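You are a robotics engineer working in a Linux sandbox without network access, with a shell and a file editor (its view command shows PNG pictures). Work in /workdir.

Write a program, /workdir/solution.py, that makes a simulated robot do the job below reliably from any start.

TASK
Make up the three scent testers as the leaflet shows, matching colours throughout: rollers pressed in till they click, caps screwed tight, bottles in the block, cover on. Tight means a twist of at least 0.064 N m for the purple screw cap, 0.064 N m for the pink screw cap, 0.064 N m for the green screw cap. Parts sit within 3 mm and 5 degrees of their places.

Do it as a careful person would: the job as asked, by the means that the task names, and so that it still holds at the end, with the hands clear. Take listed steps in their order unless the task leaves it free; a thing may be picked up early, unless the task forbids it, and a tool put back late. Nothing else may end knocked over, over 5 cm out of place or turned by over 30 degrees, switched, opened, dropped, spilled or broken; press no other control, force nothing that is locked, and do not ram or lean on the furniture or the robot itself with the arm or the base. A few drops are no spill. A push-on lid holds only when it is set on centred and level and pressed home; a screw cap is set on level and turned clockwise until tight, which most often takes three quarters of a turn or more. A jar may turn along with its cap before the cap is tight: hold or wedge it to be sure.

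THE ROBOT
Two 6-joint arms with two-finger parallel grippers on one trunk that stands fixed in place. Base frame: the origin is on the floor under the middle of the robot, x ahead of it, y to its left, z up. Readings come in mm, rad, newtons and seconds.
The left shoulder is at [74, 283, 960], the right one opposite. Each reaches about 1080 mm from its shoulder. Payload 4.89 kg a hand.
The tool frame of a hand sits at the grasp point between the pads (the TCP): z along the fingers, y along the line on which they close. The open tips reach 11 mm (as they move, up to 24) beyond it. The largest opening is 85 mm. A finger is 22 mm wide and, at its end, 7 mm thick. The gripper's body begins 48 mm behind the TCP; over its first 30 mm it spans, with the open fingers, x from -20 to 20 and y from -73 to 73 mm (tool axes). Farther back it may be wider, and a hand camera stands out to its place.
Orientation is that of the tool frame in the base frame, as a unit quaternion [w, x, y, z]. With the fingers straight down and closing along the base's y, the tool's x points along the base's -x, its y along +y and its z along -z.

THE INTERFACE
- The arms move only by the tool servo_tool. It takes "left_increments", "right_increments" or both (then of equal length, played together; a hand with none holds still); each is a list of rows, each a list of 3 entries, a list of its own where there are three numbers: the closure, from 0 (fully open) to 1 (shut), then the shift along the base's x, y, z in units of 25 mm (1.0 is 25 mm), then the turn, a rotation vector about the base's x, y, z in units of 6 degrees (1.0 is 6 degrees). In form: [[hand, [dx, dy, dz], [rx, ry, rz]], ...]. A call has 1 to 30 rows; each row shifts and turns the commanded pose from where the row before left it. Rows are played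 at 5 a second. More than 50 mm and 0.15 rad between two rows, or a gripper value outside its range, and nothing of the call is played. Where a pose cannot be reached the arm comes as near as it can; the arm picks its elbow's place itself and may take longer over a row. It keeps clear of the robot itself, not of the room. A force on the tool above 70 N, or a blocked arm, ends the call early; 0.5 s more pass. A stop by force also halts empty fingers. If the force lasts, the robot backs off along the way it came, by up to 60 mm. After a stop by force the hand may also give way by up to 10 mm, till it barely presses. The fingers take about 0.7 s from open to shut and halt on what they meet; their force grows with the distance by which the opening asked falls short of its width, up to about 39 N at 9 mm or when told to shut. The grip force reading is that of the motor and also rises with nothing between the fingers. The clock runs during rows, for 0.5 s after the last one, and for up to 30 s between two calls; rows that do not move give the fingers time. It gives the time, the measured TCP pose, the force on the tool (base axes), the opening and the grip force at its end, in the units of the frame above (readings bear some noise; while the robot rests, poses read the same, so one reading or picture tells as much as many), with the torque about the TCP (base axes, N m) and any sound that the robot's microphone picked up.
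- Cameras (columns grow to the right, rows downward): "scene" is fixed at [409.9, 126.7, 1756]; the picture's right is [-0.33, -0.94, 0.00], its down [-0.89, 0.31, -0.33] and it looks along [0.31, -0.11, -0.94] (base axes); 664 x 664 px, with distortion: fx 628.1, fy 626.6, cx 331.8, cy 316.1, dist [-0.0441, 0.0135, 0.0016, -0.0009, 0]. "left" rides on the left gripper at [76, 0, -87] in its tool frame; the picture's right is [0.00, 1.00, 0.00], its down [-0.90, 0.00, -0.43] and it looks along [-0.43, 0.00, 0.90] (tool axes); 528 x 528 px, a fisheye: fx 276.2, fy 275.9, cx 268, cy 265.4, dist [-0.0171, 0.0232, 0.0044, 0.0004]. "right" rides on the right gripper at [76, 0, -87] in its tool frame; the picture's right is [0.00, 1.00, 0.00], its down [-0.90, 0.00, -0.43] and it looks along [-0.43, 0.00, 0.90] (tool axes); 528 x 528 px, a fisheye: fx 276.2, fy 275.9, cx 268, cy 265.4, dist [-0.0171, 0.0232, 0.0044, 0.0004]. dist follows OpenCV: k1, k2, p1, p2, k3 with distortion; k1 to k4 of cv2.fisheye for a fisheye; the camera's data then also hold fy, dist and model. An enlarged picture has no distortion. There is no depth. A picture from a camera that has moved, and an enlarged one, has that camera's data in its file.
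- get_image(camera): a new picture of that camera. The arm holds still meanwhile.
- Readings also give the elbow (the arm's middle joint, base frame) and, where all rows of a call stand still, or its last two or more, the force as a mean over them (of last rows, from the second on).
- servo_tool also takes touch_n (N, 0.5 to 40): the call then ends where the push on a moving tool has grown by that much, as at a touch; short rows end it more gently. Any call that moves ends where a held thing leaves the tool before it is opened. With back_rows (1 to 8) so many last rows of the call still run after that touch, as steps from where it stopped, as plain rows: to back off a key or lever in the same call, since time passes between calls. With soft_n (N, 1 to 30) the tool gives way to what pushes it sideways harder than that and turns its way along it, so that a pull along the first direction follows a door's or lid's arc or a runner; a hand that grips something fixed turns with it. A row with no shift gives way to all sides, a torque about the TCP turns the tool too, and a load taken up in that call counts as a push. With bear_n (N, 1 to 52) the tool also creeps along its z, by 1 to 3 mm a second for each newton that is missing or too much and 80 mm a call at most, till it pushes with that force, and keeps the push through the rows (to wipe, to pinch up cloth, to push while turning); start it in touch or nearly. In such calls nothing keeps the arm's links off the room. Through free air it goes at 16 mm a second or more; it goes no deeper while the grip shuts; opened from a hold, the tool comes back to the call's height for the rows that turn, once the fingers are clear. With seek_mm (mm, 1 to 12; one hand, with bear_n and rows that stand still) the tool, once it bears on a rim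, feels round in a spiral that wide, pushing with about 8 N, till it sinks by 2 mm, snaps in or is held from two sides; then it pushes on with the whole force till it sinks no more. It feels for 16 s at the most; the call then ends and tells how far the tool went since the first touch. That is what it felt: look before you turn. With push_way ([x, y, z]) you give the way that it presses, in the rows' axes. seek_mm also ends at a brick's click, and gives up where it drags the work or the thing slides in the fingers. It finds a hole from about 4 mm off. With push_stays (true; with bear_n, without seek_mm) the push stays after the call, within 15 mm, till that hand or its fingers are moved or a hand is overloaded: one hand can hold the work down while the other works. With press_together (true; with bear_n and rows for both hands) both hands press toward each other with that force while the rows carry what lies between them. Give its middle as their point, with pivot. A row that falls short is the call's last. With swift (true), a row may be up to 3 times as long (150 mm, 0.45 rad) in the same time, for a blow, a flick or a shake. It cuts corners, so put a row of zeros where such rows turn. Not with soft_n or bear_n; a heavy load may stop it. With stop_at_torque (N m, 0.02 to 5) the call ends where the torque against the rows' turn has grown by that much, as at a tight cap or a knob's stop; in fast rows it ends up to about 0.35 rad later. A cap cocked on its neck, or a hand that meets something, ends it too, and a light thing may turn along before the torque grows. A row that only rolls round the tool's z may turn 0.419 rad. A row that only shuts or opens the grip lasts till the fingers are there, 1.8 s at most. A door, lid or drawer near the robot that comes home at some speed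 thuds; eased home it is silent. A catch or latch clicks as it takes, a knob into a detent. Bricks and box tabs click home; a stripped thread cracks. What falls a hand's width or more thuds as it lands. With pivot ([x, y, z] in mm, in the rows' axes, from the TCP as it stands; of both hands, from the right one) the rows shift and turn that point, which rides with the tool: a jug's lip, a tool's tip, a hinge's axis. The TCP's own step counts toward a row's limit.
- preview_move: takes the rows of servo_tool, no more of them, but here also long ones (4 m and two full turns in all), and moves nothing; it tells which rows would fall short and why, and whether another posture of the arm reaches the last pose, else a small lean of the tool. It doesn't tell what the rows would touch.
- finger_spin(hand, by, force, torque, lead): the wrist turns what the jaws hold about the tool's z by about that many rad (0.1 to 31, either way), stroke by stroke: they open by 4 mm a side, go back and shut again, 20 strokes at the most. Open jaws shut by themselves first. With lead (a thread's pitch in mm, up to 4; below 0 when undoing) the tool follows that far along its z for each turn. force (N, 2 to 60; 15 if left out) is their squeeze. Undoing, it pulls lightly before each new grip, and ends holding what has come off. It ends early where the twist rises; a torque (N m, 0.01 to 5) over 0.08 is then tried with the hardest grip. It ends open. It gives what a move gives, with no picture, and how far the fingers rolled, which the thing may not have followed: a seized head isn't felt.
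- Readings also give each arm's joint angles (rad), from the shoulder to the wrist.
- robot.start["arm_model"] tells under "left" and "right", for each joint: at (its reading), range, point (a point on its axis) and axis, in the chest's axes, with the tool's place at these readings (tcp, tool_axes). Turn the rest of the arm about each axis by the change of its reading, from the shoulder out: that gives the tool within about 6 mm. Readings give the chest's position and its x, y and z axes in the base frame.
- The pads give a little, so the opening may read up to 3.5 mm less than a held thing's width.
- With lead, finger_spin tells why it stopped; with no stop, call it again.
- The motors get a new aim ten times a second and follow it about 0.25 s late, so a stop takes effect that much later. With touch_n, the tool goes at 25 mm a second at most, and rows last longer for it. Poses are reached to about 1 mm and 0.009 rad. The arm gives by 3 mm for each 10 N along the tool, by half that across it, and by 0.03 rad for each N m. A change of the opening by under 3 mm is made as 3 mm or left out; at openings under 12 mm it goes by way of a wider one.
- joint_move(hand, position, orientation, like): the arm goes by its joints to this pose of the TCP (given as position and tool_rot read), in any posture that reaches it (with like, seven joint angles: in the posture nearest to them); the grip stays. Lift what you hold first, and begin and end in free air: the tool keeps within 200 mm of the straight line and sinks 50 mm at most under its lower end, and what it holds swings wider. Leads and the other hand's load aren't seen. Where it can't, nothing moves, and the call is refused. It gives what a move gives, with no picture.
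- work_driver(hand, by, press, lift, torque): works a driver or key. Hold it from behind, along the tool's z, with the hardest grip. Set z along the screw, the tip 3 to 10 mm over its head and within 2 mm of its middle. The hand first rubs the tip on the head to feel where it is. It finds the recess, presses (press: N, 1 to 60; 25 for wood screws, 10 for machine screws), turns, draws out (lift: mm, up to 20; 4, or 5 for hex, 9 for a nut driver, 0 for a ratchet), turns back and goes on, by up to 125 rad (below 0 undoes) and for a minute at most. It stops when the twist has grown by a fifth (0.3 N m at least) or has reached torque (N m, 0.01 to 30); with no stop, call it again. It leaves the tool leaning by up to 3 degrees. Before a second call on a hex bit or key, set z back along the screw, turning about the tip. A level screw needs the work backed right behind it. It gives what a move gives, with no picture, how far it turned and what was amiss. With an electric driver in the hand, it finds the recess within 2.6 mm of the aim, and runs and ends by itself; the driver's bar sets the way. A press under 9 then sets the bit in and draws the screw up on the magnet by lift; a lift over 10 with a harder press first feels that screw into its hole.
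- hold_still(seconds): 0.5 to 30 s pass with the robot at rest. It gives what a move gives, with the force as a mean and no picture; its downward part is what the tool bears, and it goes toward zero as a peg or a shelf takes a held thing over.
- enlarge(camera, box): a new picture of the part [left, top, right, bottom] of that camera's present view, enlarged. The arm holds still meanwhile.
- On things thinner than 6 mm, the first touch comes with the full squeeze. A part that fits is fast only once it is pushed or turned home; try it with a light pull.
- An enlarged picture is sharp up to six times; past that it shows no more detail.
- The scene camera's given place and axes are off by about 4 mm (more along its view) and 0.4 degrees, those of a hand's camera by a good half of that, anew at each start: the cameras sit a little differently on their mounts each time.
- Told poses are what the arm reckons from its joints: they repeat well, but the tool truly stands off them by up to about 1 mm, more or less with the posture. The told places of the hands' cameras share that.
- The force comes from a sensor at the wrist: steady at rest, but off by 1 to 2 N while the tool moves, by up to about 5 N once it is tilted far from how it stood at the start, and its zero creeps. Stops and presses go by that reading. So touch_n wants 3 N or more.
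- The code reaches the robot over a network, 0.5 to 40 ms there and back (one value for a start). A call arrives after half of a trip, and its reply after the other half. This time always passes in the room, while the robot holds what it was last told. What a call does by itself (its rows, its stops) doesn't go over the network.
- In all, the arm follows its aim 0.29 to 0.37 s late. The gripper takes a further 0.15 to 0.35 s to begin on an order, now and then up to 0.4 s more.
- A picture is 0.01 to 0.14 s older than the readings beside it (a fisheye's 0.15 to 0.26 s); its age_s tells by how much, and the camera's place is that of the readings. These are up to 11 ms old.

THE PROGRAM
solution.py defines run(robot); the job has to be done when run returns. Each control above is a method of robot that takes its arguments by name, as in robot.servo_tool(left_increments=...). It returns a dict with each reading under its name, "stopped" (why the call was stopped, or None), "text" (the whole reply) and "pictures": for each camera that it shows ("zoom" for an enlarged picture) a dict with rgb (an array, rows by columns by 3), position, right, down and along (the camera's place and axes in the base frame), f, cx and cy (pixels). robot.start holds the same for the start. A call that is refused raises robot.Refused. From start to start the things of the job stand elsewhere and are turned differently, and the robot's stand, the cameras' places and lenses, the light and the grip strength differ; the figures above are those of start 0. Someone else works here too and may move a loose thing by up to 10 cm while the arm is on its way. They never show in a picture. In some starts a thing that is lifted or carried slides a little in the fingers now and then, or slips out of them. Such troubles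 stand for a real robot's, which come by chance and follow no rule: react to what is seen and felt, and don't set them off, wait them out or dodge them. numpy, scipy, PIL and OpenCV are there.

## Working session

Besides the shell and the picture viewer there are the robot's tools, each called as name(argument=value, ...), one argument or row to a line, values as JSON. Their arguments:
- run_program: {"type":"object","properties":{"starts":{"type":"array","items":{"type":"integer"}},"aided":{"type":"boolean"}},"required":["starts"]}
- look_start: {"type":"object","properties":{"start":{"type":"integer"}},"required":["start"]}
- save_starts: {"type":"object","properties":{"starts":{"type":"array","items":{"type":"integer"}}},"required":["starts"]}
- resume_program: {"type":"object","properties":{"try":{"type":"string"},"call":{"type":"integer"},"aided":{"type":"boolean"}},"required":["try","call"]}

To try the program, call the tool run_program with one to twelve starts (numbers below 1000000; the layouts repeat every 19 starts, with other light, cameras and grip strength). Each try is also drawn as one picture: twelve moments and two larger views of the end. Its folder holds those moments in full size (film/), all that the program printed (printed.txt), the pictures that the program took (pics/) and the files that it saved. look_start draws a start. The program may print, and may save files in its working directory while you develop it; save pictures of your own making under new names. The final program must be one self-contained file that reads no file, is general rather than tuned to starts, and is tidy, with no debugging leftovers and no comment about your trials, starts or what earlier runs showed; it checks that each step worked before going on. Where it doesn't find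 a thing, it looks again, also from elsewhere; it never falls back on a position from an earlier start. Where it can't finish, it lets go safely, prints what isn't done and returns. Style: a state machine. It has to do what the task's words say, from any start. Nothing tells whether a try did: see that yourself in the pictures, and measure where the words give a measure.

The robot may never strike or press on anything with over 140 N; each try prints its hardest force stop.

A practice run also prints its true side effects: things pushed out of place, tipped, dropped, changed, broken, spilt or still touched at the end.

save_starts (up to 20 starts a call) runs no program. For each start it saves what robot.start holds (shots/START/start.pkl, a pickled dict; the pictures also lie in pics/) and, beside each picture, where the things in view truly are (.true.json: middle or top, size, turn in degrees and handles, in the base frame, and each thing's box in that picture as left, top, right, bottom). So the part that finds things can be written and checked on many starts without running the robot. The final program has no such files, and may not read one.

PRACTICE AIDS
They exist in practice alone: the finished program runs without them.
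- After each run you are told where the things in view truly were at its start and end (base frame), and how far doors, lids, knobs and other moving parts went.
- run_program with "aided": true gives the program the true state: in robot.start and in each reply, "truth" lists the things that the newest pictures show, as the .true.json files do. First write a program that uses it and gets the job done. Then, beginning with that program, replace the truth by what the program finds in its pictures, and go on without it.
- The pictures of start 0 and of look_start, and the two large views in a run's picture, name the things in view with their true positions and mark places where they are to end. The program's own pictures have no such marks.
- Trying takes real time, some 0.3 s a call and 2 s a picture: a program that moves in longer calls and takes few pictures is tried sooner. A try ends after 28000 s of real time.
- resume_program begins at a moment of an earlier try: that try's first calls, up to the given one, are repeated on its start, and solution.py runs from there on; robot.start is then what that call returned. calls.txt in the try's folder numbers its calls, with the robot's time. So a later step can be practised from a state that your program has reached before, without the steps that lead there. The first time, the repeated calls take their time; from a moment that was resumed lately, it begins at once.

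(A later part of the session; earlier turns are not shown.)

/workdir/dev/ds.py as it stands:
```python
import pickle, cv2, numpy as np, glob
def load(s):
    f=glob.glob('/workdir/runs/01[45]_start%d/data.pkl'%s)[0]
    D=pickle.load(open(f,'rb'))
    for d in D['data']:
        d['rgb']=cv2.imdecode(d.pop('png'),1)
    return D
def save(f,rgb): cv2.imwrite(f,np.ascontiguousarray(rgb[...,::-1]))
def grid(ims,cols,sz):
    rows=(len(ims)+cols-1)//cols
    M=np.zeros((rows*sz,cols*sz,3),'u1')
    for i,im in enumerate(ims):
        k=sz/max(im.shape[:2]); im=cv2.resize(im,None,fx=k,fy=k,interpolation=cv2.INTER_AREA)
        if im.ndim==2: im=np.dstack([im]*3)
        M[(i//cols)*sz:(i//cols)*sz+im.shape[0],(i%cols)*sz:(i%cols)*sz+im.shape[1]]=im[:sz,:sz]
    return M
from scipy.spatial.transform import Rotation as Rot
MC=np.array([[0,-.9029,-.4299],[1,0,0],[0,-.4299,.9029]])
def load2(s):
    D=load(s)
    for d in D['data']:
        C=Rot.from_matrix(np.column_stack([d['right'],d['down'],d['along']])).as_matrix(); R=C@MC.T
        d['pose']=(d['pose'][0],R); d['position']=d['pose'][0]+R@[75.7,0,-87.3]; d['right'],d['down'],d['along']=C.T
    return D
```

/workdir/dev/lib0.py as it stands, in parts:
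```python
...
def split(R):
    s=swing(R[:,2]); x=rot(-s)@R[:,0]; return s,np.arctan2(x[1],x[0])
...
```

View /tmp/a.png

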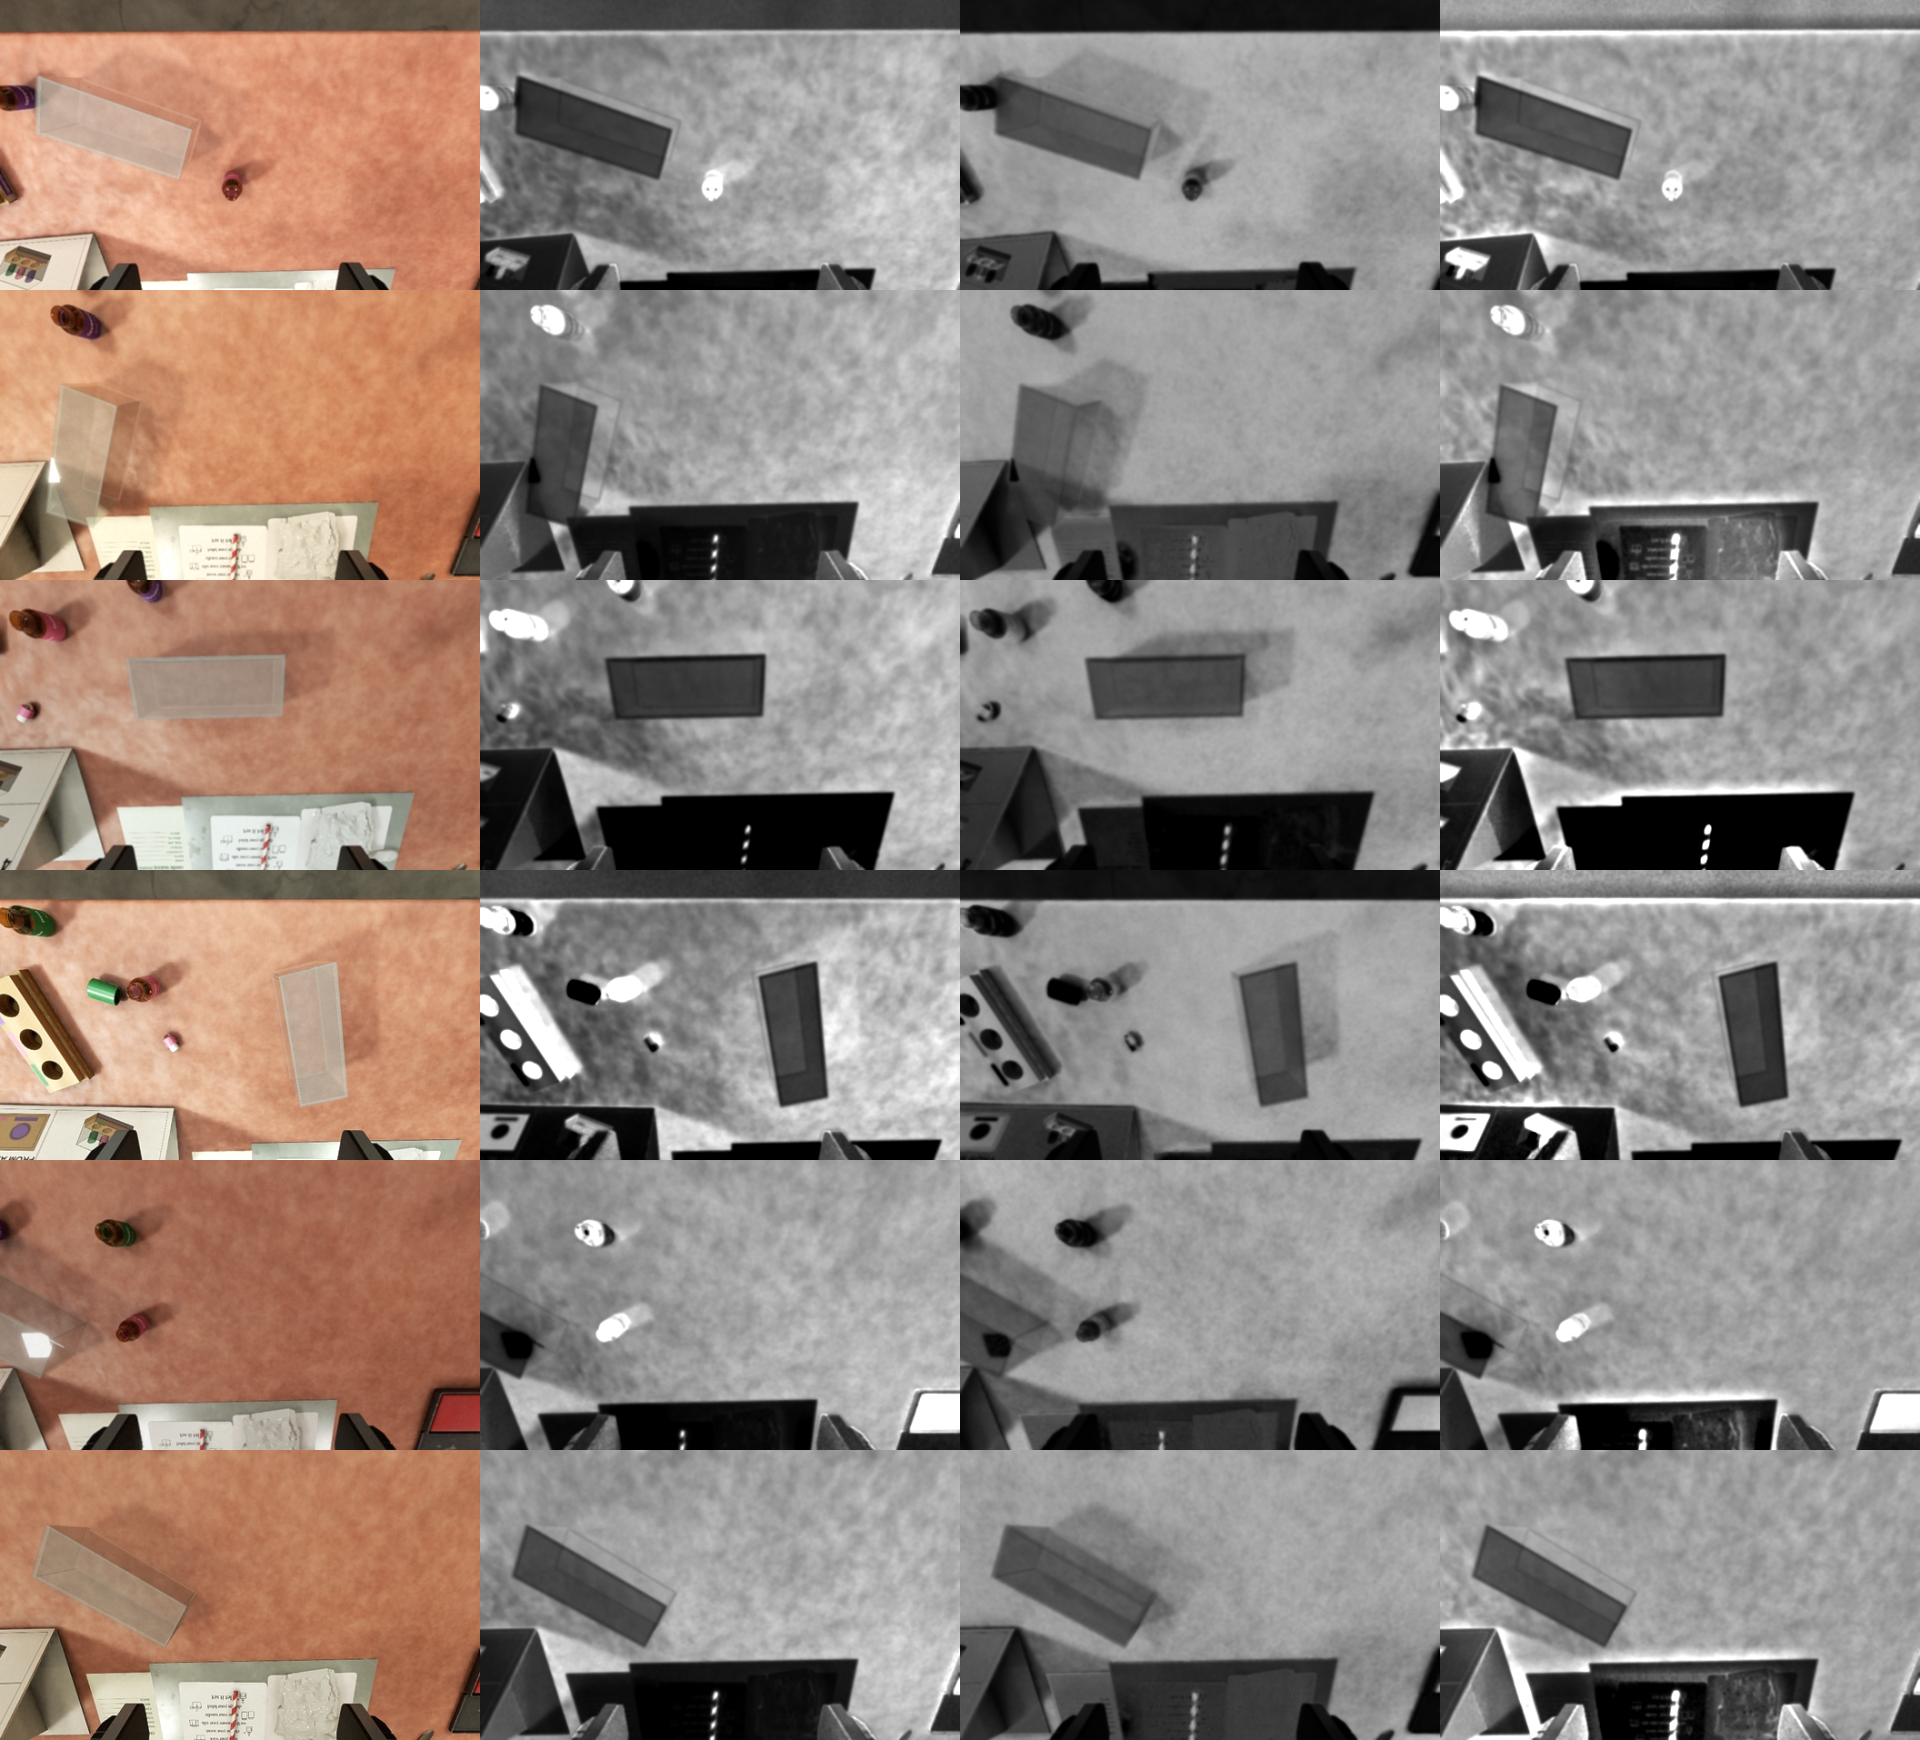

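```bash
mkdir -p /workdir/src; cd /workdir/src; cat > a_geometry.py <<'EOF'
"""Make up three scent testers: bottles into the block, rollers pressed in, caps screwed tight, cover on.

Lengths are in mm, angles in rad and places in the robot's base frame unless said otherwise.
A part's own frame has its origin at its foot and z upward, as the part stands when assembled.
"""
import itertools
from collections import Counter, namedtuple
from functools import cached_property

import cv2
import numpy as np
from scipy.optimize import least_squares
from scipy.spatial.transform import Rotation

DEG = np.pi / 180
UP = np.array([0.0, 0.0, 1.0])
BENCH = 750.0                           # height of the bench top
COLOURS = ("purple", "pink", "green")   # in the order of the block's holes


class Trouble(Exception):
    """A step did not go as it should."""


# ---------------------------------------------------------------------------------------------- geometry

def unit(v):
    return np.asarray(v, float) / max(np.linalg.norm(v), 1e-12)


def heading(angle):
    return np.array([np.cos(angle), np.sin(angle), 0.0])


def bearing(v):
    return np.arctan2(v[1], v[0])


def wrap(angle):
    return (angle + np.pi) % (2 * np.pi) - np.pi


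def turn(vector):
    return cv2.Rodrigues(np.asarray(vector, float))[0]


def turn_between(start, end):
    return Rotation.from_matrix(end @ start.T).as_rotvec()


def tool(azimuth, lean=0.0):
    """Tool axes with the camera's side toward the azimuth and the fingers swung from straight down toward it."""
    x = np.cos(lean) * heading(azimuth) + np.sin(lean) * UP
    z = np.sin(lean) * heading(azimuth) - np.cos(lean) * UP
    return np.column_stack([x, heading(azimuth - np.pi / 2), z])


class Pose:
    """A place p with axes R."""

    def __init__(self, p=(0, 0, 0), R=np.eye(3)):
        self.p, self.R = np.array(p, float), R

    def __matmul__(self, other):
        return Pose(self.at(other.p), self.R @ other.R)

    def inverse(self):
        return Pose(-self.p @ self.R, self.R.T)

    def at(self, points):
        return self.p + np.asarray(points, float) @ self.R.T

    def local(self, points):
        return (np.asarray(points, float) - self.p) @ self.R

    def moved(self, shift):
        return Pose(self.p + shift, self.R)

    def backed(self, distance):
        return self.moved(-distance * self.R[:, 2])

    def lifted_to(self, height):
        return self.moved(UP * max(height - self.p[2], 0))

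    def varied(self, x):
        """Shifted by x[:3] and turned by x[3:] in its own axes."""
        return self @ Pose(x[:3], turn(x[3:]))


def upright(place, yaw=0.0, height=BENCH):
    return Pose([place[0], place[1], height], turn(yaw * UP))


def box(x, y, z):
    return np.array(list(itertools.product(x, y, z)), float)


def rings(*profile):
    """Points round the z axis for each (height, radius)."""
    angles = np.arange(0, 360, 12) * DEG
    return np.concatenate([np.column_stack([r * np.cos(angles), r * np.sin(angles), np.full(len(angles), z)])
                           for z, r in profile])


def shell(x, y, z, spacing):
    """Points over the sides and top of a box, as balls (x, y, z, radius) without size."""
    points = box(*(np.linspace(a, b, int((b - a) / spacing) + 2) for a, b in (x, y, z)))
    outer = np.isin(points[:, 0], x) | np.isin(points[:, 1], y) | (points[:, 2] == z[1])
    return np.column_stack([points[outer], np.zeros(outer.sum())])


def beads(*spans):
    """Balls (x, y, z, radius) that fill each stretch (from, to, radius) of the z axis."""
    return np.array([[0, 0, z, r] for a, b, r in spans
                     for z in np.linspace(a + r / 2, b - r / 2, int((b - a) / r * 1.5) + 1)])


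# ---------------------------------------------------------------------------------------------- the parts

BLOCK_TOP, HOLE_FLOOR, HOLE_PITCH, COVER_SEAT = 30.0, 8.0, 42.0, 16.0   # heights over the block's foot
MOUTH, ROLLER_SEAT, CAP_REST, CAP_HOME = 58.0, 50.0, 51.0, 46.5         # heights over a bottle's foot

# size: length, width, height; skin: convex pieces with their look ("own" is the part's colour); bulk: balls
Shape = namedtuple("Shape", "size skin bulk")
SHAPES = {
    "bottle": Shape((25, 25, 58),
                    [("glass", rings((0, 12), (3, 12.5))), ("own", rings((3, 12.6), (34, 12.6))),
                     ("glass", rings((34, 12.5), (38, 12.5), (45, 8.3))), ("glass", rings((45, 8.3), (58, 8.3)))],
                    beads((0, 40, 12.5), (44, 56, 8.3))),
    "roller": Shape((15, 15, 23.4),
                    [("pale", rings((0, 4.8), (1, 5.5), (8, 5.5))), ("own", rings((8, 7.5), (18, 6.7), (19.5, 5.4))),
                     (None, rings((19.5, 4.7), (21.8, 3.7), (23.4, 1)))],
                    beads((0, 8, 5.5), (8, 20, 7.5))),
    "cap": Shape((23, 23, 31), [("own", rings((0, 11.5), (29.7, 11.5), (31, 10.2)))], beads((2, 29, 11.7))),
    "block": Shape((144, 54, 30),
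                   [(colour, box((x - 16, x + 16), (-22.3, -16.3), (BLOCK_TOP,)))
                    for colour, x in zip(COLOURS, (-HOLE_PITCH, 0, HOLE_PITCH))],
                   np.vstack([shell((-72, 72), (-27, 27), (4, 16), 12), shell((-68, 68), (-23, 23), (22, 30), 9)])),
    "cover": Shape((144, 54, 78), [], shell((-72, 72), (-27, 27), (0, 78), 12)),
    "rack": Shape((125, 44, 13), [], shell((-62.5, 62.5), (-22, 22), (5, 13), 9)),
}


class Thing:
    """A part, resting on the bench or riding on a base: another part or a hand."""

    def __init__(self, kind, colour=None, pose=None):
        self.kind, self.colour, self.shape = kind, colour, SHAPES[kind]
        self.base, self.offset = None, pose

    def __str__(self):
        return f"{self.colour} {self.kind}" if self.colour else self.kind

    @property
    def pose(self):
        return self.offset if self.base is None else self.base.pose @ self.offset

    @property
    def middle(self):
        return self.pose.at(UP * self.shape.size[2] / 2)

    @property
    def lying(self):
        return abs(self.pose.R[2, 2]) < 0.5

    def put(self, pose, base=None):
        self.base, self.offset = base, pose if base is None else base.pose.inverse() @ pose

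    def rides_on(self, other):
        return self.base is other or isinstance(self.base, Thing) and self.base.rides_on(other)

    def pieces(self):
        return [(self.colour if look == "own" else look, self.pose.at(points)) for look, points in self.shape.skin]

    def balls(self):
        return np.column_stack([self.pose.at(self.shape.bulk[:, :3]), self.shape.bulk[:, 3]])


def lying_pose(kind, place, yaw):
    """A round part on its side with its middle over the place and its top end toward the yaw."""
    width, _, length = SHAPES[kind].size
    axes = turn(yaw * UP) @ turn([0, (94 if kind == "roller" else 90) * DEG, 0])
    return Pose([place[0], place[1], BENCH + width / 2 - 0.3 * (kind == "roller")], axes).backed(length / 2)
EOF
cat > b_hand.py <<'EOF'


# ---------------------------------------------------------------------------------------------- the robot's build

SIDES = {"left": 1, "right": -1}
CAMERA = Pose([75.7, 0, -87.3], np.array([[0, -0.9029, -0.4299], [1, 0, 0], [0, -0.4299, 0.9029]]))
OPEN = 85.0
ROLL_LIMIT = 2.95

Posture = namedtuple("Posture", "stretch roll flat joints")


def tip_reach(width):
    """How far the fingertips stand beyond the TCP at this opening."""
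    return np.sqrt(57.15 ** 2 - (width / 2 - 5.9) ** 2) - 32.85


def finger_boxes(width):
    """Lower and upper corners, in tool axes, of the boxes that make up the finger on the +y side."""
    y, tip = width / 2, tip_reach(width)
    return np.array([[[-11, y, tip - 38], [11, y + 7, tip]],
                     [[-8, y, tip - 38], [8, y + 14, tip - 7]],
                     [[-20, y + 2, -42], [20, min(y + 38, 73), tip - 38]],
                     [[-20, 14, -100], [20, 67 + width / 14, -42]]])


def hand_boxes(width):
    finger = finger_boxes(width)
    body = [[[-36, -36, -100], [36, 36, -75]], [[-20, -14, -75], [20, 14, -48]],
            [[38, -16, -127], [101, 16, -85]], [[-55, -20, -124], [-30, 20, -84]]]
    return np.concatenate([finger, np.sort(finger * [1, -1, 1], axis=1), body])


def posture(side, pose):
    """The arm at a tool pose: cosine of the elbow's bend, wrist roll, nearness to the flat wrist, and joint places."""
    shoulder = np.array([60, 420 * side, 960.0])
    z = pose.R[:, 2]
    wrist = pose.p - 242 * z
    span = wrist - shoulder
    out = heading(bearing(span) + side * np.arcsin(min(134 / np.hypot(span[0], span[1]), 1)))
    across = np.array([-out[1], out[0], 0])
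    link = unit((z @ out) * UP - z[2] * out)
    knuckle = wrist - 100 * link
    r, h = (knuckle - shoulder) @ out, knuckle[2] - shoulder[2]
    stretch = (r * r + h * h - 425 ** 2 - 392 ** 2) / (2 * 425 * 392)
    rise = np.arctan2(h, r) + np.arcsin(392 * np.sqrt(max(1 - stretch ** 2, 0)) / np.hypot(r, h))
    elbow = shoulder + 425 * (np.cos(rise) * out + np.sin(rise) * UP)
    joints = [pose.p - 100 * z, wrist - 15 * z, knuckle - 15 * link, shoulder + r * out + h * UP, elbow]
    return Posture(stretch, np.arctan2(link @ pose.R[:, 1], -link @ pose.R[:, 0]), abs(z @ across), np.array(joints))


def reachable(state):
    return state.stretch < 0.95 and abs(state.roll) < ROLL_LIMIT + 0.05 and state.flat < 0.98
EOF
cat > c_vision.py <<'EOF'


# ---------------------------------------------------------------------------------------------- seeing

def ramp(*values):
    """+1 where all the values are well over zero, -1 where one is well under."""
    return np.clip(np.minimum.reduce(values), -1, 1).astype(np.float32)


class View:
    """An enlarged (distortion-free) picture, with the pose of its camera."""

    def __init__(self, picture, camera):
        self.rgb, self.f, self.camera = picture["rgb"], picture["f"], camera
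        self.centre = np.array([picture["cx"], picture["cy"]])
        self.clear = np.ones(self.rgb.shape[:2], np.uint8)

    def project(self, points):
        v = self.camera.local(points)
        return self.centre + self.f * v[..., :2] / np.maximum(v[..., 2:], 1)

    def on_level(self, pixel, height):
        ray = self.camera.R @ np.append(pixel - self.centre, self.f)
        return self.camera.p + ray * (height - self.camera.p[2]) / min(ray[2], -1e-6)

    def shows(self, point):
        u, v = self.project(point).astype(int)
        return 0 <= v < self.clear.shape[0] and 0 <= u < self.clear.shape[1] and bool(self.clear[v, u])

    def hide(self, points):
        """Disregard what lies behind the convex body with these corners."""
        outline = cv2.convexHull(self.project(points).astype(np.int32))
        cv2.fillConvexPoly(self.clear, outline, 0)
        cv2.polylines(self.clear, [outline], True, 0, 5)

    def flatten(self, image, frame, half, step):
        """The image as it would lie in the xy plane of a frame, out to half each way; rows follow y."""
        corners = np.array([[-1, -1], [1, -1], [1, 1], [-1, 1]], np.float32)
        pixels = self.project(frame.at(np.column_stack([corners * 40, np.zeros(4)]))).astype(np.float32)
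        warp = cv2.getPerspectiveTransform((corners * 40 + half) / np.float32(step), pixels)
        return cv2.warpPerspective(image, warp, (int(2 * half / step),) * 2,
                                   flags=cv2.INTER_LINEAR | cv2.WARP_INVERSE_MAP, borderMode=cv2.BORDER_REPLICATE)

    @cached_property
    def tones(self):
        """Log ratios of red to green and of green to blue, and log brightness."""
        red, green, blue = cv2.split(np.log(cv2.GaussianBlur(self.rgb.astype(np.float32), (0, 0), 0.9) + 8))
        return red - green - 0.02, green - blue - 0.04, (red + green + blue) / 3

    @cached_property
    def warmth(self):
        """Log saturation toward the bench's own hue, which the clear cover lowers."""
        a, b, _ = self.tones
        return np.log(np.maximum(a + 0.6 * b, 0) + 0.08)

    @cached_property
    def looks(self):
        """For each look, a map from -1 (surely not) to +1 (surely so)."""
        a, b, light = self.tones
        bench = (a > 0.08) & (b > 0.3 * a) & (b < 1.2 * a) & (light > 4)
        usual_warmth, usual_light = ((np.median(self.warmth[bench]), np.median(light[bench]))
                                     if bench.mean() > 0.03 else (-0.6, 4.9))
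        green, violet, blue = (-a - 0.14) / 0.08, (0.2 * a - b - 0.07) / 0.06, (-b - 0.55 * a - 0.1) / 0.04
        plain = np.minimum(-green, -violet)
        maps = {"green": ramp(green, b / 0.05),
                "purple": ramp(violet, blue, (a + 0.02) / 0.05),
                "pink": ramp(violet, -blue, (a - 0.08) / 0.05),
                "wood": ramp((b - 1.25 * a - 0.04) / 0.05, (b - 0.16) / 0.05, plain, (a + 0.03) / 0.04),
                "pale": ramp((usual_warmth - 0.75 - self.warmth) / 0.25, plain, (light - usual_light + 1) / 0.2),
                "glass": 0.5 * ramp(np.maximum((usual_light - 0.7 - light) / 0.2, (b - 0.42) / 0.08), plain),
                "bench": ramp((a - 0.06) / 0.04, (1.3 * a - b) / 0.04, plain)}
        return {look: value * self.clear for look, value in maps.items()}

    def blobs(self, colour, least):
        """Centres of the patches of a colour with at least that many pixels."""
        mask = cv2.morphologyEx(np.uint8(self.looks[colour] > 0.3), cv2.MORPH_OPEN, np.ones((3, 3), np.uint8))
        _, _, stats, centres = cv2.connectedComponentsWithStats(mask)
        return centres[1:][stats[1:, cv2.CC_STAT_AREA] >= least]

    def paint(self, pieces):
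        """Lay convex pieces over the picture, the first on top; gives for each look [agreement, pixels]."""
        free, sums = self.clear.copy(), {}
        for look, points in pieces:
            pixels = self.project(points)
            left, top = np.maximum(pixels.min(0), 0).astype(int)
            right, bottom = np.minimum(pixels.max(0) + 2, free.shape[::-1]).astype(int)
            if right <= left or bottom <= top:
                continue
            window = free[top:bottom, left:right]
            mask = np.zeros_like(window)
            cv2.fillConvexPoly(mask, cv2.convexHull(np.int32((pixels - (left, top)) * 16)), 1, shift=4)
            mask &= window
            window -= mask
            if look:
                count = cv2.countNonZero(mask)
                mean = cv2.mean(self.looks[look][top:bottom, left:right], mask)[0]
                sums[look] = sums.get(look, 0) + np.array([mean * count, count])
        return sums

    def fit(self, pieces, frame, steps, finest=0.03):
        """Vary the pieces in the axes of a frame, by steps that shrink, till they explain the picture best.

        Gives their motion, the agreement summed in square mm, and the mean agreement of each look."""
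        pieces = sorted(pieces, key=lambda piece: (np.ptp(piece[1][:, 2]) < 0.01,
                                                   np.linalg.norm(piece[1].mean(0) - self.camera.p)))
        local = [(look, frame.local(points)) for look, points in pieces]

        def judge(x):
            varied = frame.varied(x)
            sums = self.paint([(look, varied.at(points)) for look, points in local])
            return sum(total for total, _ in sums.values()), sums

        x, scale = np.zeros(6), 1.0
        best, sums = judge(x)
        while scale >= finest:
            before = best
            for axis, sign in itertools.product(np.flatnonzero(steps), (1, -1)):
                for _ in range(6):
                    trial = x + np.eye(6)[axis] * sign * scale * steps[axis]
                    score, trial_sums = judge(trial)
                    if score <= best:
                        break
                    x, best, sums = trial, score, trial_sums
            if best - before < 0.002 * abs(best) + 1:
                scale /= 2
        pixel = self.camera.local(frame.p)[2] / self.f
        shares = Counter({look: total / count for look, (total, count) in sums.items() if count > 10})
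        return frame.varied(x) @ frame.inverse(), best * pixel ** 2, shares


def fit_edges(model, spread, reaches):
    """Find the six numbers x that lay straight edges on rising slopes of the pictures.

    model(x) lists (image, pixels on the edges, pixels further along them, pixels beside them on the high side).
    Gives x and the share of the points that have a slope right under them."""
    x = np.zeros(6)
    for reach in reaches:
        found, offsets = [], np.arange(-reach, reach + 0.1, 0.5)
        for image, on, further, beside in model(x):
            normal = (further - on)[:, ::-1] * [1, -1]
            normal *= (np.sign(np.sum((beside - on) * normal, 1)) / np.linalg.norm(normal, axis=1))[:, None]
            track = np.float32(on[:, None] + offsets[:, None] * normal[:, None])
            profile = cv2.remap(image, track, None, cv2.INTER_LINEAR, borderMode=cv2.BORDER_REPLICATE)
            slope = cv2.GaussianBlur(np.gradient(profile, axis=1), (13, 5), 2, sigmaY=1)
            weight = np.maximum(slope - 0.7 * slope.max(1, keepdims=True), 0)
            weight *= abs(offsets - offsets[slope.argmax(1), None]) < 4
            seen = weight.sum(1) > 0
            found.append((on + (weight @ offsets / (weight.sum(1) + 1e-9))[:, None] * normal, normal, seen))

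        def misses(x):
            return np.concatenate([np.sum((part[1] - edge) * normal, 1)[seen]
                                   for part, (edge, normal, seen) in zip(model(x), found)])

        x = least_squares(lambda x: np.append(misses(x) * 5 / reach, x / spread), x, loss="soft_l1", x_scale=spread).x
    return x, np.sum(abs(misses(x)) < 2) / sum(len(seen) for _, _, seen in found)


def edge_points(*edges):
    """Points on straight edges (from, to, outward, count), further along them, and beside them."""
    on = np.concatenate([np.linspace(a, b, n) for a, b, _, n in edges])
    along = np.concatenate([[unit(np.subtract(b, a))] * n for a, b, _, n in edges])
    return np.array([on, on + along, on + np.concatenate([[out] * n for _, _, out, n in edges])])


def camera_mount(pictures):
    """The camera's true pose on the hand, from pictures of the open finger on the -y and on the +y side."""
    outline = edge_points(((9.5, 44, 9.85), (9.5, 47.8, 9.85), (0, 0, 1), 8),
                          ((-6, 42.66, 11), (6, 42.66, 11), (0, -1, 0), 14),
                          ((-11, 42.71, 4), (-11, 42.71, -22), (0, -1, 0), 24),
                          ((11, 49.27, 6.5), (11, 49.27, 3), (0, 1, 0), 6))
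    reds = [np.float32(picture["rgb"][..., 0]) for picture in pictures]

    def model(x):
        return [(red, *View(picture, CAMERA.varied(x)).project(outline * [1, side, 1]))
                for red, picture, side in zip(reds, pictures, (-1, 1))]

    x, share = fit_edges(model, np.array([3, 3, 3, 0.005, 0.005, 0.005]), (60, 25, 10, 5))
    return CAMERA.varied(x), share


def find_rectangle(view, image, kind, near, half, allowed):
    """Search round a place for the top face of a box that is lower in the image than its surroundings.

    Gives the box's pose and the contrast along its outline, from 0 to 1."""
    length, width, height = SHAPES[kind].size
    step, best = 2.0, (0.0, None)
    grid = np.stack(np.meshgrid(*[np.arange(int(2 * half / step)) * step - half] * 2, 0), -1)[:, :, 0]
    for yaw in np.arange(0, 180, 3) * DEG:
        frame = upright(near, yaw, BENCH + height)
        flat, score = view.flatten(image, frame, half, step), 0
        for axis, across, run in ((0, width, (int(length / step) | 1, 1)), (1, length, (1, int(width / step) | 1))):
            rise = cv2.blur(np.clip((np.roll(flat, -2, axis) - np.roll(flat, 2, axis)) / 0.3, -1, 1), run)
            shift = int(across / 2 / step)
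            score = score + (np.roll(rise, -shift, axis) - np.roll(rise, shift, axis)) * (0.3, 0.2)[axis]
        score *= allowed(frame.at(grid))
        peak = np.unravel_index(score.argmax(), score.shape)
        if score[peak] > best[0]:
            best = score[peak], upright(frame.at(grid[peak]), yaw)
    return best[1], best[0]


def trace_cover(view, pose, spread):
    """The cover's pose refined from the outline of its top, and the share of that outline found."""
    x, y, z = np.array(SHAPES["cover"].size) / (2, 2, 1)
    outline = edge_points(*[((-x + 3, s * y, z), (x - 3, s * y, z), (0, s, 0), 30) for s in (-1, 1)],
                          *[((s * x, -y + 3, z), (s * x, y - 3, z), (s, 0, 0), 15) for s in (-1, 1)])
    outline = outline[:, [view.shows(point) for point in pose.at(outline[0])]]
    if outline.shape[1] < 20:
        return pose, 0.0
    scale = view.f / np.linalg.norm(pose.at([0, 0, z]) - view.camera.p)
    change, share = fit_edges(lambda v: [(view.warmth, *view.project(pose.varied(v).at(outline)))],
                              np.maximum(spread, 1e-5), [max(mm * scale, 4) for mm in (7, 3, 1.2)])
    return pose.varied(change), share


def resting_poses(kind, place):
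    """The ways in which a round part may rest at a place, each as a list of poses to start a fit from."""
    ways = [[lying_pose(kind, place, yaw) for yaw in np.arange(0, 360, 30) * DEG]]
    if kind == "bottle":
        ways[0] = [pose.moved(10 * pose.R[:, 2]) for pose in ways[0]]
    return ways + [[upright(place)]]


def settle(view, thing, finest=0.03, riders=()):
    """Slide and turn a thing on the bench till it fits the picture; gives the agreement as View.fit does."""
    yaw_step = 0.03 if thing.kind == "block" else 0.2 * thing.lying
    motion, area, shares = view.fit([piece for part in (thing, *riders) for piece in part.pieces()],
                                    upright(thing.middle, bearing(thing.pose.R[:, 2 * thing.lying]), thing.middle[2]),
                                    (3, 3, 0, 0, 0, yaw_step), finest)
    thing.put(motion @ thing.pose)
    return area, shares


def identify(view, colour, place):
    """The round part of this colour that best explains the picture near a place, with its agreement, or None."""
    best = None
    for kind in ("cap", "roller", "bottle"):
        for poses in resting_poses(kind, place):
            things = [Thing(kind, colour, pose) for pose in poses]
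            things.sort(key=lambda thing: -view.fit(thing.pieces(), thing.pose, np.zeros(6), 2)[1])
            for thing in things[:2]:
                area, shares = settle(view, thing, 0.12)
                if best is None or area > best[1]:
                    best = thing, area, shares
    return best
EOF
cat > ../dev/t1.py <<'EOF'
import sys,time; sys.path.insert(0,'/workdir/dev')
from ds import load2,save,grid
import pickle
exec(''.join(open('/workdir/src/'+f).read() for f in('a_geometry.py','b_hand.py','c_vision.py')))
np.set_printoptions(precision=2,suppress=True,linewidth=200)
NAMES={'bottle':'%s tester bottle','cap':'%s screw cap','roller':'%s roller'}
def views(s,tag):
    D=load2(s); out=[]
    for h in('left','right'):
        M,share=camera_mount([d for d in D['data'] if d['tag']=='finger' and d['hand']==h])
        if share<.9: print('mount share',s,h,share)
        for d in D['data']:
            if d['hand']==h and d['tag']==tag:
                T=Pose(*d['pose']); v=View(d,T@M); v.hand=h
                for lo,hi in hand_boxes(85)[[0,1,2,4,5,6]]: v.hide(T.at(box(*zip(lo,hi))))
                out.append(v)
    return D['truth'],out
def draw(im,v,pieces,col=(0,255,255)):
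    for look,P in pieces: cv2.polylines(im,[cv2.convexHull(np.int32(v.project(P)*16))],True,col,1,cv2.LINE_AA,4)
EOF
cat > ../dev/t2.py <<'EOF'
exec(open('/workdir/dev/t1.py').read())
ims=[]
for s in range(19):
    T,V=views(s,'surveyzoom'); t=T['clear cover']; foot=T['roller rack']['centre'][0]+85 if 'roller rack' in T else 1035; line='%2d'%s
    for v in V:
        t0=time.time(); near=v.on_level(np.array([264,330.]),828)
        P,c=find_rectangle(v,v.warmth,'cover',near,260,lambda P:(P[...,0]<foot-20)&(P[...,0]>foot-290))
        P2,share=trace_cover(v,P,np.array([5,5,0,0,0,.05]))
        e=P2.p[:2]-t['centre'][:2]; ey=(bearing(P2.R[:,0])/DEG-t['yaw']+90)%180-90
        line+=' | c %.2f sh %.2f '%(c,share)+('%5.1f %5.1f %4.1f'%(*e,ey) if np.hypot(*e)<30 else '       -        ')
    t=T.get('roller rack')
    for v in V[2:]:
        near=v.on_level(np.array([264,330.]),763)
        P,c=find_rectangle(v,-v.looks['wood'],'rack',near,260,lambda P:(P[...,0]<foot-20)&(P[...,0]>foot-290)&(np.hypot(*np.moveaxis(P[...,:2]-T['tester block']['centre'][:2],-1,0))>40))
        line+=' | rack %.2f %s'%(c,np.round(P.p[:2]-(t['centre'][:2] if t else 0)))
    print(line,'%.2fs'%(time.time()-t0))
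EOF
python3 ../dev/t2.py
```

```text
 0 | c 1.00 sh 1.00   2.1  -0.5 -0.3 | c 0.73 sh 1.00   0.0  -4.0 -1.1 | c 0.52 sh 0.47        -         | c 0.53 sh 0.43        -         | rack 0.79 [4. 5.] | rack 0.96 [-1.  1.] 0.49s
 1 | c 0.99 sh 1.00   0.4   0.6 -0.2 | c 0.99 sh 1.00  -1.3  -2.5 -0.3 | c 0.64 sh 0.73        -         | c 0.62 sh 0.53        -         | rack 1.00 [3. 1.] | rack 0.97 [-2.  3.] 0.52s
 2 | c 0.99 sh 1.00  -0.6   1.5  0.2 | c 0.99 sh 1.00  -1.3  -1.5  0.0 | c 0.54 sh 0.55        -         | c 0.63 sh 0.79        -         | rack 1.00 [-1. -1.] | rack 0.98 [0. 0.] 0.50s
 3 | c 0.99 sh 1.00   2.0   1.4  0.3 | c 0.77 sh 1.00  -0.0  -0.5  0.3 | c 0.56 sh 0.77        -         | c 0.52 sh 0.56        -         | rack 0.80 [ 3. -3.] | rack 1.00 [-0.  1.] 0.47s
 4 | c 0.91 sh 1.00   0.6  -2.0  0.5 | c 0.91 sh 1.00  -2.9  -2.9  0.6 | c 0.58 sh 0.76        -         | c 0.64 sh 0.59        -         | rack 1.00 [-1. -3.] | rack 1.00 [-1.  2.] 0.48s
 5 | c 0.91 sh 1.00   1.5   0.1 -0.8 | c 0.72 sh 0.96  -0.2  -1.2 -0.5 | c 0.58 sh 0.92        -         | c 0.55 sh 0.60        -         | rack 1.00 [-1. -1.] | rack 0.99 [-1.  3.] 0.51s
 6 | c 0.86 sh 1.00   0.6  -0.3  0.1 | c 0.82 sh 1.00  -2.3  -3.2  0.1 | c 0.59 sh 0.65        -         | c 0.59 sh 0.72        -         | rack 0.99 [-2. -4.] | rack 0.99 [-3.  3.] 0.58s
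 7 | c 0.99 sh 1.00  -0.5  -0.0  0.2 | c 0.81 sh 1.00  -1.5  -2.1  0.6 | c 0.69 sh 0.00        -         | c 0.63 sh 0.65        -         | rack 1.00 [-2. -2.] | rack 0.88 [2. 2.] 0.66s
 8 | c 1.00 sh 1.00   0.5  -1.2  0.2 | c 0.55 sh 0.66        -         | c 0.59 sh 0.66        -         | c 0.61 sh 0.64        -         | rack 0.59 [-7. -5.] | rack 0.98 [-0. -1.] 0.51s
 9 | c 0.98 sh 1.00   0.7   0.4 -0.2 | c 0.99 sh 1.00  -0.0  -2.7 -0.3 | c 0.52 sh 0.70        -         | c 0.50 sh 0.49        -         | rack 1.00 [1. 0.] | rack 1.00 [-1. -0.] 0.62s
10 | c 1.00 sh 1.00   1.8  -0.9  0.1 | c 0.97 sh 1.00  -0.9  -3.1  0.1 | c 0.69 sh 1.00        -         | c 0.57 sh 0.58        -         | rack 1.00 [ 2. -1.] | rack 1.00 [-2.  1.] 0.48s
11 | c 1.00 sh 1.00   0.9  -1.7  0.3 | c 0.98 sh 1.00  -2.0  -2.5  0.2 | c 0.60 sh 0.75        -         | c 0.55 sh 0.63        -         | rack 0.73 [-12.  -3.] | rack 0.99 [-3.  1.] 0.58s
12 | c 1.00 sh 1.00  -0.3  -0.1  0.1 | c 0.99 sh 1.00  -0.4  -1.9 -0.0 | c 0.49 sh 0.96        -         | c 0.48 sh 1.00        -         | rack 0.99 [ 0. -0.] | rack 0.99 [0. 0.] 0.50s
13 | c 1.00 sh 1.00  -0.1  -1.4 -0.6 | c 0.63 sh 1.00  -1.9  -1.9 -0.6 | c 0.59 sh 0.91        -         | c 0.56 sh 0.75        -         | rack 0.57 [-16.  -5.] | rack 1.00 [-1.  1.] 0.55s
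14 | c 0.70 sh 0.42        -         | c 1.00 sh 1.00  -1.7  -0.8  0.1 | c 0.51 sh 0.80        -         | c 0.54 sh 1.00  -1.8   0.4  0.3 | rack 1.00 [1. 2.] | rack 1.00 [-1.  1.] 0.49s
15 | c 0.99 sh 1.00   0.2  -0.6  0.3 | c 0.99 sh 1.00  -2.1  -3.5  0.2 | c 0.60 sh 0.67        -         | c 0.58 sh 0.37        -         | rack 0.80 [ 1. -0.] | rack 1.00 [-0. -1.] 0.57s
16 | c 1.00 sh 1.00   0.8  -0.8 -0.4 | c 0.79 sh 1.00  -0.4  -2.6  0.0 | c 0.58 sh 0.79        -         | c 0.57 sh 0.57        -         | rack 0.79 [ 4. -1.] | rack 1.00 [-2.  2.] 0.63s
17 | c 0.99 sh 1.00   1.6   1.1 -0.5 | c 0.99 sh 1.00  -0.9  -3.2 -0.4 | c 0.54 sh 0.96        -         | c 0.56 sh 0.72        -         | rack 0.99 [-1. -1.] | rack 1.00 [-0. -2.] 0.63s
18 | c 0.83 sh 1.00  -0.6   0.4  0.1 | c 0.91 sh 1.00  -1.9  -4.1  0.0 | c 0.52 sh 0.53        -         | c 0.51 sh 0.65        -         | rack 0.80 [ 3. -2.] | rack 1.00 [-2.  1.] 0.51s
```

```bash
cd /workdir/src; cat >> c_vision.py <<'EOF'


def find_limits(views):
    """The x of the bench's near edge and the middle of the leaflet's foot, the nearest long pale edge; or None."""
    step, half, frame = 3.0, 600, upright((850, 0))
    places = np.arange(int(2 * half / step)) * step - half
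    edges, falls = [], 0
    for view in views:
        flat = view.flatten(view.warmth, frame, half, step)
        fall = np.clip((np.roll(flat, 2, 1) - np.roll(flat, -2, 1)) / 0.5, -1, 1)
        falls = np.maximum(falls, fall * view.flatten(view.clear, frame, half, step))
        bench = view.flatten(view.looks["bench"], frame, half, step)[abs(places - view.camera.p[1]) < 150]
        edges.append(places[np.cumsum(np.median(bench, 0))[:len(places) * 2 // 3].argmin()])
    line = cv2.blur(falls, (1, int(LEAFLET_WIDTH / step)))
    near = np.flatnonzero((line.max(0) > 0.8) & (places > np.median(edges) + 120))
    if not len(near):
        return None
    foot = near[0] + 1
    return frame.p[0] + np.median(edges), frame.at([places[foot], places[line[:, foot].argmax()], 0])
EOF
sed -i 's/^MOUTH, ROLLER_SEAT.*/&\nLEAFLET_WIDTH = 300.0/' a_geometry.py
cat > ../dev/t3.py <<'EOF'
exec(open('/workdir/dev/t1.py').read())
ims=[]
for s in range(19):
    T,V=views(s,'surveyzoom'); r=find_limits(V); k=np.array(T['roller rack']['centre'])
    print(s,k,r and (r[0]-k[0],r[1]-k),T.get('leaflet'))
EOF
python3 ../dev/t3.py
```

```text
0 [ 800. -140.  756.] (np.float64(-230.5), array([-91., 164.,  -6.])) {'name': 'leaflet', 'centre': [950.0, 65.0, 870.0], 'size': [330.0, 178.0, 239.0], 'yaw': -93.0, 'tilt': 0, 'foot_top_z': [750.0, 989.0]}
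1 [ 900. -190.  756.] (np.float64(-242.0), array([-116.,  421.,   -6.])) {'name': 'leaflet', 'centre': [1045.0, 23.0, 870.0], 'size': [330.0, 178.0, 239.0], 'yaw': -85.0, 'tilt': 0, 'foot_top_z': [750.0, 989.0]}
2 [ 850. -290.  756.] (np.float64(-207.0), array([ -75., -310.,   -6.])) {'name': 'leaflet', 'centre': [1011.0, -74.0, 870.0], 'size': [330.0, 178.0, 239.0], 'yaw': -86.0, 'tilt': 0, 'foot_top_z': [750.0, 989.0]}
3 [ 850. -140.  756.] (np.float64(-207.0), array([-78., 425.,  -6.])) {'name': 'leaflet', 'centre': [984.0, 60.0, 870.0], 'size': [330.0, 178.0, 239.0], 'yaw': -90.0, 'tilt': 0, 'foot_top_z': [750.0, 989.0]}
4 [ 900. -240.  756.] (np.float64(-207.5), array([-47., 273.,  -6.])) {'name': 'leaflet', 'centre': [1066.0, -26.0, 870.0], 'size': [330.0, 178.0, 239.0], 'yaw': -85.0, 'tilt': 0, 'foot_top_z': [750.0, 989.0]}
5 [ 800. -240.  756.] (np.float64(-205.0), array([ -70., -360.,   -6.])) {'name': 'leaflet', 'centre': [944.0, -27.0, 870.0], 'size': [330.0, 178.0, 239.0], 'yaw': -87.0, 'tilt': 0, 'foot_top_z': [750.0, 989.0]}
6 [ 900. -190.  756.] (np.float64(-209.0), array([ -26., -410.,   -6.])) {'name': 'leaflet', 'centre': [1044.0, 22.0, 870.0], 'size': [330.0, 178.0, 239.0], 'yaw': -86.0, 'tilt': 0, 'foot_top_z': [750.0, 989.0]}
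7 [ 800. -190.  756.] (np.float64(-205.0), array([ -67., -410.,   -6.])) {'name': 'leaflet', 'centre': [939.0, 13.0, 870.0], 'size': [330.0, 178.0, 239.0], 'yaw': -88.0, 'tilt': 0, 'foot_top_z': [750.0, 989.0]}
8 [900. -90. 756.] (np.float64(-207.5), array([ -83., -510.,   -6.])) {'name': 'leaflet', 'centre': [1035.0, 128.0, 870.0], 'size': [330.0, 178.0, 239.0], 'yaw': -91.0, 'tilt': 0, 'foot_top_z': [750.0, 989.0]}
9 [ 850. -240.  756.] (np.float64(-207.0), array([-48., 501.,  -6.])) {'name': 'leaflet', 'centre': [1001.0, -19.0, 870.0], 'size': [330.0, 178.0, 239.0], 'yaw': -88.0, 'tilt': 0, 'foot_top_z': [750.0, 989.0]}
10 [ 950. -190.  756.] (np.float64(-208.0), array([ -76., -410.,   -6.])) {'name': 'leaflet', 'centre': [1098.0, 27.0, 870.0], 'size': [330.0, 178.0, 239.0], 'yaw': -88.0, 'tilt': 0, 'foot_top_z': [750.0, 989.0]}
11 [900. -90. 756.] (np.float64(-209.0), array([-83., 135.,  -6.])) {'name': 'leaflet', 'centre': [1034.0, 110.0, 870.0], 'size': [330.0, 178.0, 239.0], 'yaw': -90.0, 'tilt': 0, 'foot_top_z': [750.0, 989.0]}
12 [ 800. -190.  756.] (np.float64(-205.0), array([ 5., 40., -6.])) {'name': 'leaflet', 'centre': [956.0, 26.0, 870.0], 'size': [330.0, 178.0, 239.0], 'yaw': -89.0, 'tilt': 0, 'foot_top_z': [750.0, 989.0]}
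13 [850. -90. 756.] (np.float64(-207.0), array([-78., 657.,  -6.])) {'name': 'leaflet', 'centre': [984.0, 110.0, 870.0], 'size': [330.0, 178.0, 239.0], 'yaw': -90.0, 'tilt': 0, 'foot_top_z': [750.0, 989.0]}
14 [ 850. -290.  756.] (np.float64(-207.0), array([-72., 584.,  -6.])) {'name': 'leaflet', 'centre': [996.0, -87.0, 870.0], 'size': [330.0, 178.0, 239.0], 'yaw': -89.0, 'tilt': 0, 'foot_top_z': [750.0, 989.0]}
15 [ 900. -140.  756.] (np.float64(-209.0), array([ -50., -460.,   -6.])) {'name': 'leaflet', 'centre': [1034.0, 60.0, 870.0], 'size': [330.0, 178.0, 239.0], 'yaw': -90.0, 'tilt': 0, 'foot_top_z': [750.0, 989.0]}
16 [ 750. -140.  756.] (np.float64(-206.0), array([   7., -130.,   -6.])) {'name': 'leaflet', 'centre': [884.0, 60.0, 870.0], 'size': [330.0, 178.0, 239.0], 'yaw': -90.0, 'tilt': 0, 'foot_top_z': [750.0, 989.0]}
17 [ 800. -240.  756.] (np.float64(-205.0), array([ -58., -360.,   -6.])) {'name': 'leaflet', 'centre': [955.0, -21.0, 870.0], 'size': [330.0, 178.0, 239.0], 'yaw': -89.0, 'tilt': 0, 'foot_top_z': [750.0, 989.0]}
18 [ 850. -140.  756.] (np.float64(-207.0), array([ -24., -460.,   -6.])) {'name': 'leaflet', 'centre': [1003.0, 77.0, 870.0], 'size': [330.0, 178.0, 239.0], 'yaw': -86.0, 'tilt': 0, 'foot_top_z': [750.0, 989.0]}
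```

```bash
cd /workdir/src; python3 - <<'EOF'
s=open('c_vision.py').read()
s=s[:s.index('def find_limits')]
s+='''def find_limits(views):
    """The x of the bench's near edge and the pose of the leaflet's foot, the nearest long pale edge; or None."""
    step, half = 3.0, 600
    places = np.arange(int(2 * half / step)) * step - half

    def mosaic(images, frame):
        weights = [view.flatten(np.float32(np.pad(view.clear[1:-1, 1:-1], 1)), frame, half, step) for view in views]
        total = sum(view.flatten(image, frame, half, step) * w for view, image, w in zip(views, images, weights))
        return total / (sum(weights) + 1e-6)

    frame = upright((850, 0))
    bench = mosaic([view.looks["bench"] for view in views], frame)[abs(places) < 350]
    edge = frame.p[0] + places[np.cumsum(np.median(bench, 0))[places < 100].argmin()]
    lines = []
    for yaw in np.arange(-12, 13) * DEG:
        frame = upright((edge + 300, 0), yaw)
        flat = mosaic([view.warmth for view in views], frame)
        fall = np.clip((np.roll(flat, 2, 1) - np.roll(flat, -2, 1)) / 0.8, -1, 1)
        line = cv2.blur(fall, (1, int(LEAFLET_WIDTH / step))) * (abs(places) < 180) * (abs(places) < 450)[:, None]
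        for column in np.flatnonzero(line.max(0) > 0.7):
            row = line[:, column].argmax()
            lines.append((line[row, column], upright(frame.at([places[column], places[row], 0]), yaw)))
    if not lines:
        return None
    nearest = min(pose.p[0] for _, pose in lines)
    return edge, max((line for line in lines if line[1].p[0] < nearest + 12), key=lambda line: line[0])[1]
'''
open('c_vision.py','w').write(s)
EOF
sed -i 's/LEAFLET_WIDTH = 300.0/LEAFLET_WIDTH = 330.0/' a_geometry.py
cat > ../dev/t3.py <<'EOF'
exec(open('/workdir/dev/t1.py').read())
ims=[]
for s in range(19):
    T,V=views(s,'surveyzoom'); t0=time.time(); r=find_limits(V); k=np.array(T['roller rack']['centre']); L=T['leaflet']
    print(s,k,r and (r[0]-k[0],r[1].local(L['centre']),bearing(r[1].R[:,0])/DEG-90-L['yaw']),time.time()-t0)
print({n:(t['centre'],t['size']) for n,t in T.items()})
EOF
python3 ../dev/t3.py
```

```text
0 [ 800. -140.  756.] (np.float64(-229.0), array([ 84.49,   0.05, 120.  ]), np.float64(0.0)) 0.41112828254699707
1 [ 900. -190.  756.] (np.float64(-233.0), array([ 82.71,  -1.89, 120.  ]), np.float64(0.0)) 0.41565418243408203
2 [ 850. -290.  756.] (np.float64(-207.0), array([ 83.67,  -0.56, 120.  ]), np.float64(0.0)) 0.45772266387939453
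3 [ 850. -140.  756.] (np.float64(-207.0), array([ 84.95,   0.71, 120.  ]), np.float64(-1.0)) 0.46458935737609863
4 [ 900. -240.  756.] (np.float64(-209.0), array([ 86.87,  -3.7 , 120.  ]), np.float64(1.0)) 0.43781328201293945
5 [ 800. -240.  756.] (np.float64(-205.0), array([ 90.03,  -4.69, 120.  ]), np.float64(-1.0)) 0.41288137435913086
6 [ 900. -190.  756.] (np.float64(-209.0), array([ 84.41,  -2.75, 120.  ]), np.float64(0.0)) 0.4459524154663086
7 [ 800. -190.  756.] (np.float64(-208.0), array([ 86.43,  -3.65, 120.  ]), np.float64(0.0)) 0.45118093490600586
8 [900. -90. 756.] (np.float64(-206.0), array([ 86.76,  -0.3 , 120.  ]), np.float64(0.0)) 0.47299957275390625
9 [ 850. -240.  756.] (np.float64(-207.0), array([ 84.3 ,  -3.01, 120.  ]), np.float64(0.0)) 0.45323753356933594
10 [ 950. -190.  756.] (np.float64(-208.0), array([ 83.91,  -4.97, 120.  ]), np.float64(0.0)) 0.44193363189697266
11 [900. -90. 756.] (np.float64(-209.0), array([ 221.91, -175.77,  120.  ]), np.float64(1.0)) 0.3739304542541504
12 [ 800. -190.  756.] (np.float64(-205.0), array([ 85.,  -1., 120.]), np.float64(-1.0)) 0.31864261627197266
13 [850. -90. 756.] (np.float64(-207.0), array([ 86.,  -1., 120.]), np.float64(0.0)) 0.3399806022644043
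14 [ 850. -290.  756.] (np.float64(-207.0), array([ 84.47,  -0.91, 120.  ]), np.float64(0.0)) 0.34491991996765137
15 [ 900. -140.  756.] (np.float64(-209.0), array([ 85.,   0., 120.]), np.float64(0.0)) 0.41118335723876953
16 [ 750. -140.  756.] (np.float64(-206.0), array([ 91.,   0., 120.]), np.float64(0.0)) 0.3291659355163574
17 [ 800. -240.  756.] (np.float64(-205.0), array([ 86.62,   1.96, 120.  ]), np.float64(0.0)) 0.3482546806335449
18 [ 850. -140.  756.] (np.float64(-207.0), array([ 86.23,  21.63, 120.  ]), np.float64(0.0)) 0.3504195213317871Traceback (most recent call last):
  File "/workdir/src/../dev/t3.py", line 6, in <module>
    print({n:(t['centre'],t['size']) for n,t in T.items()})
                          ~^^^^^^^^
KeyError: 'size'
```

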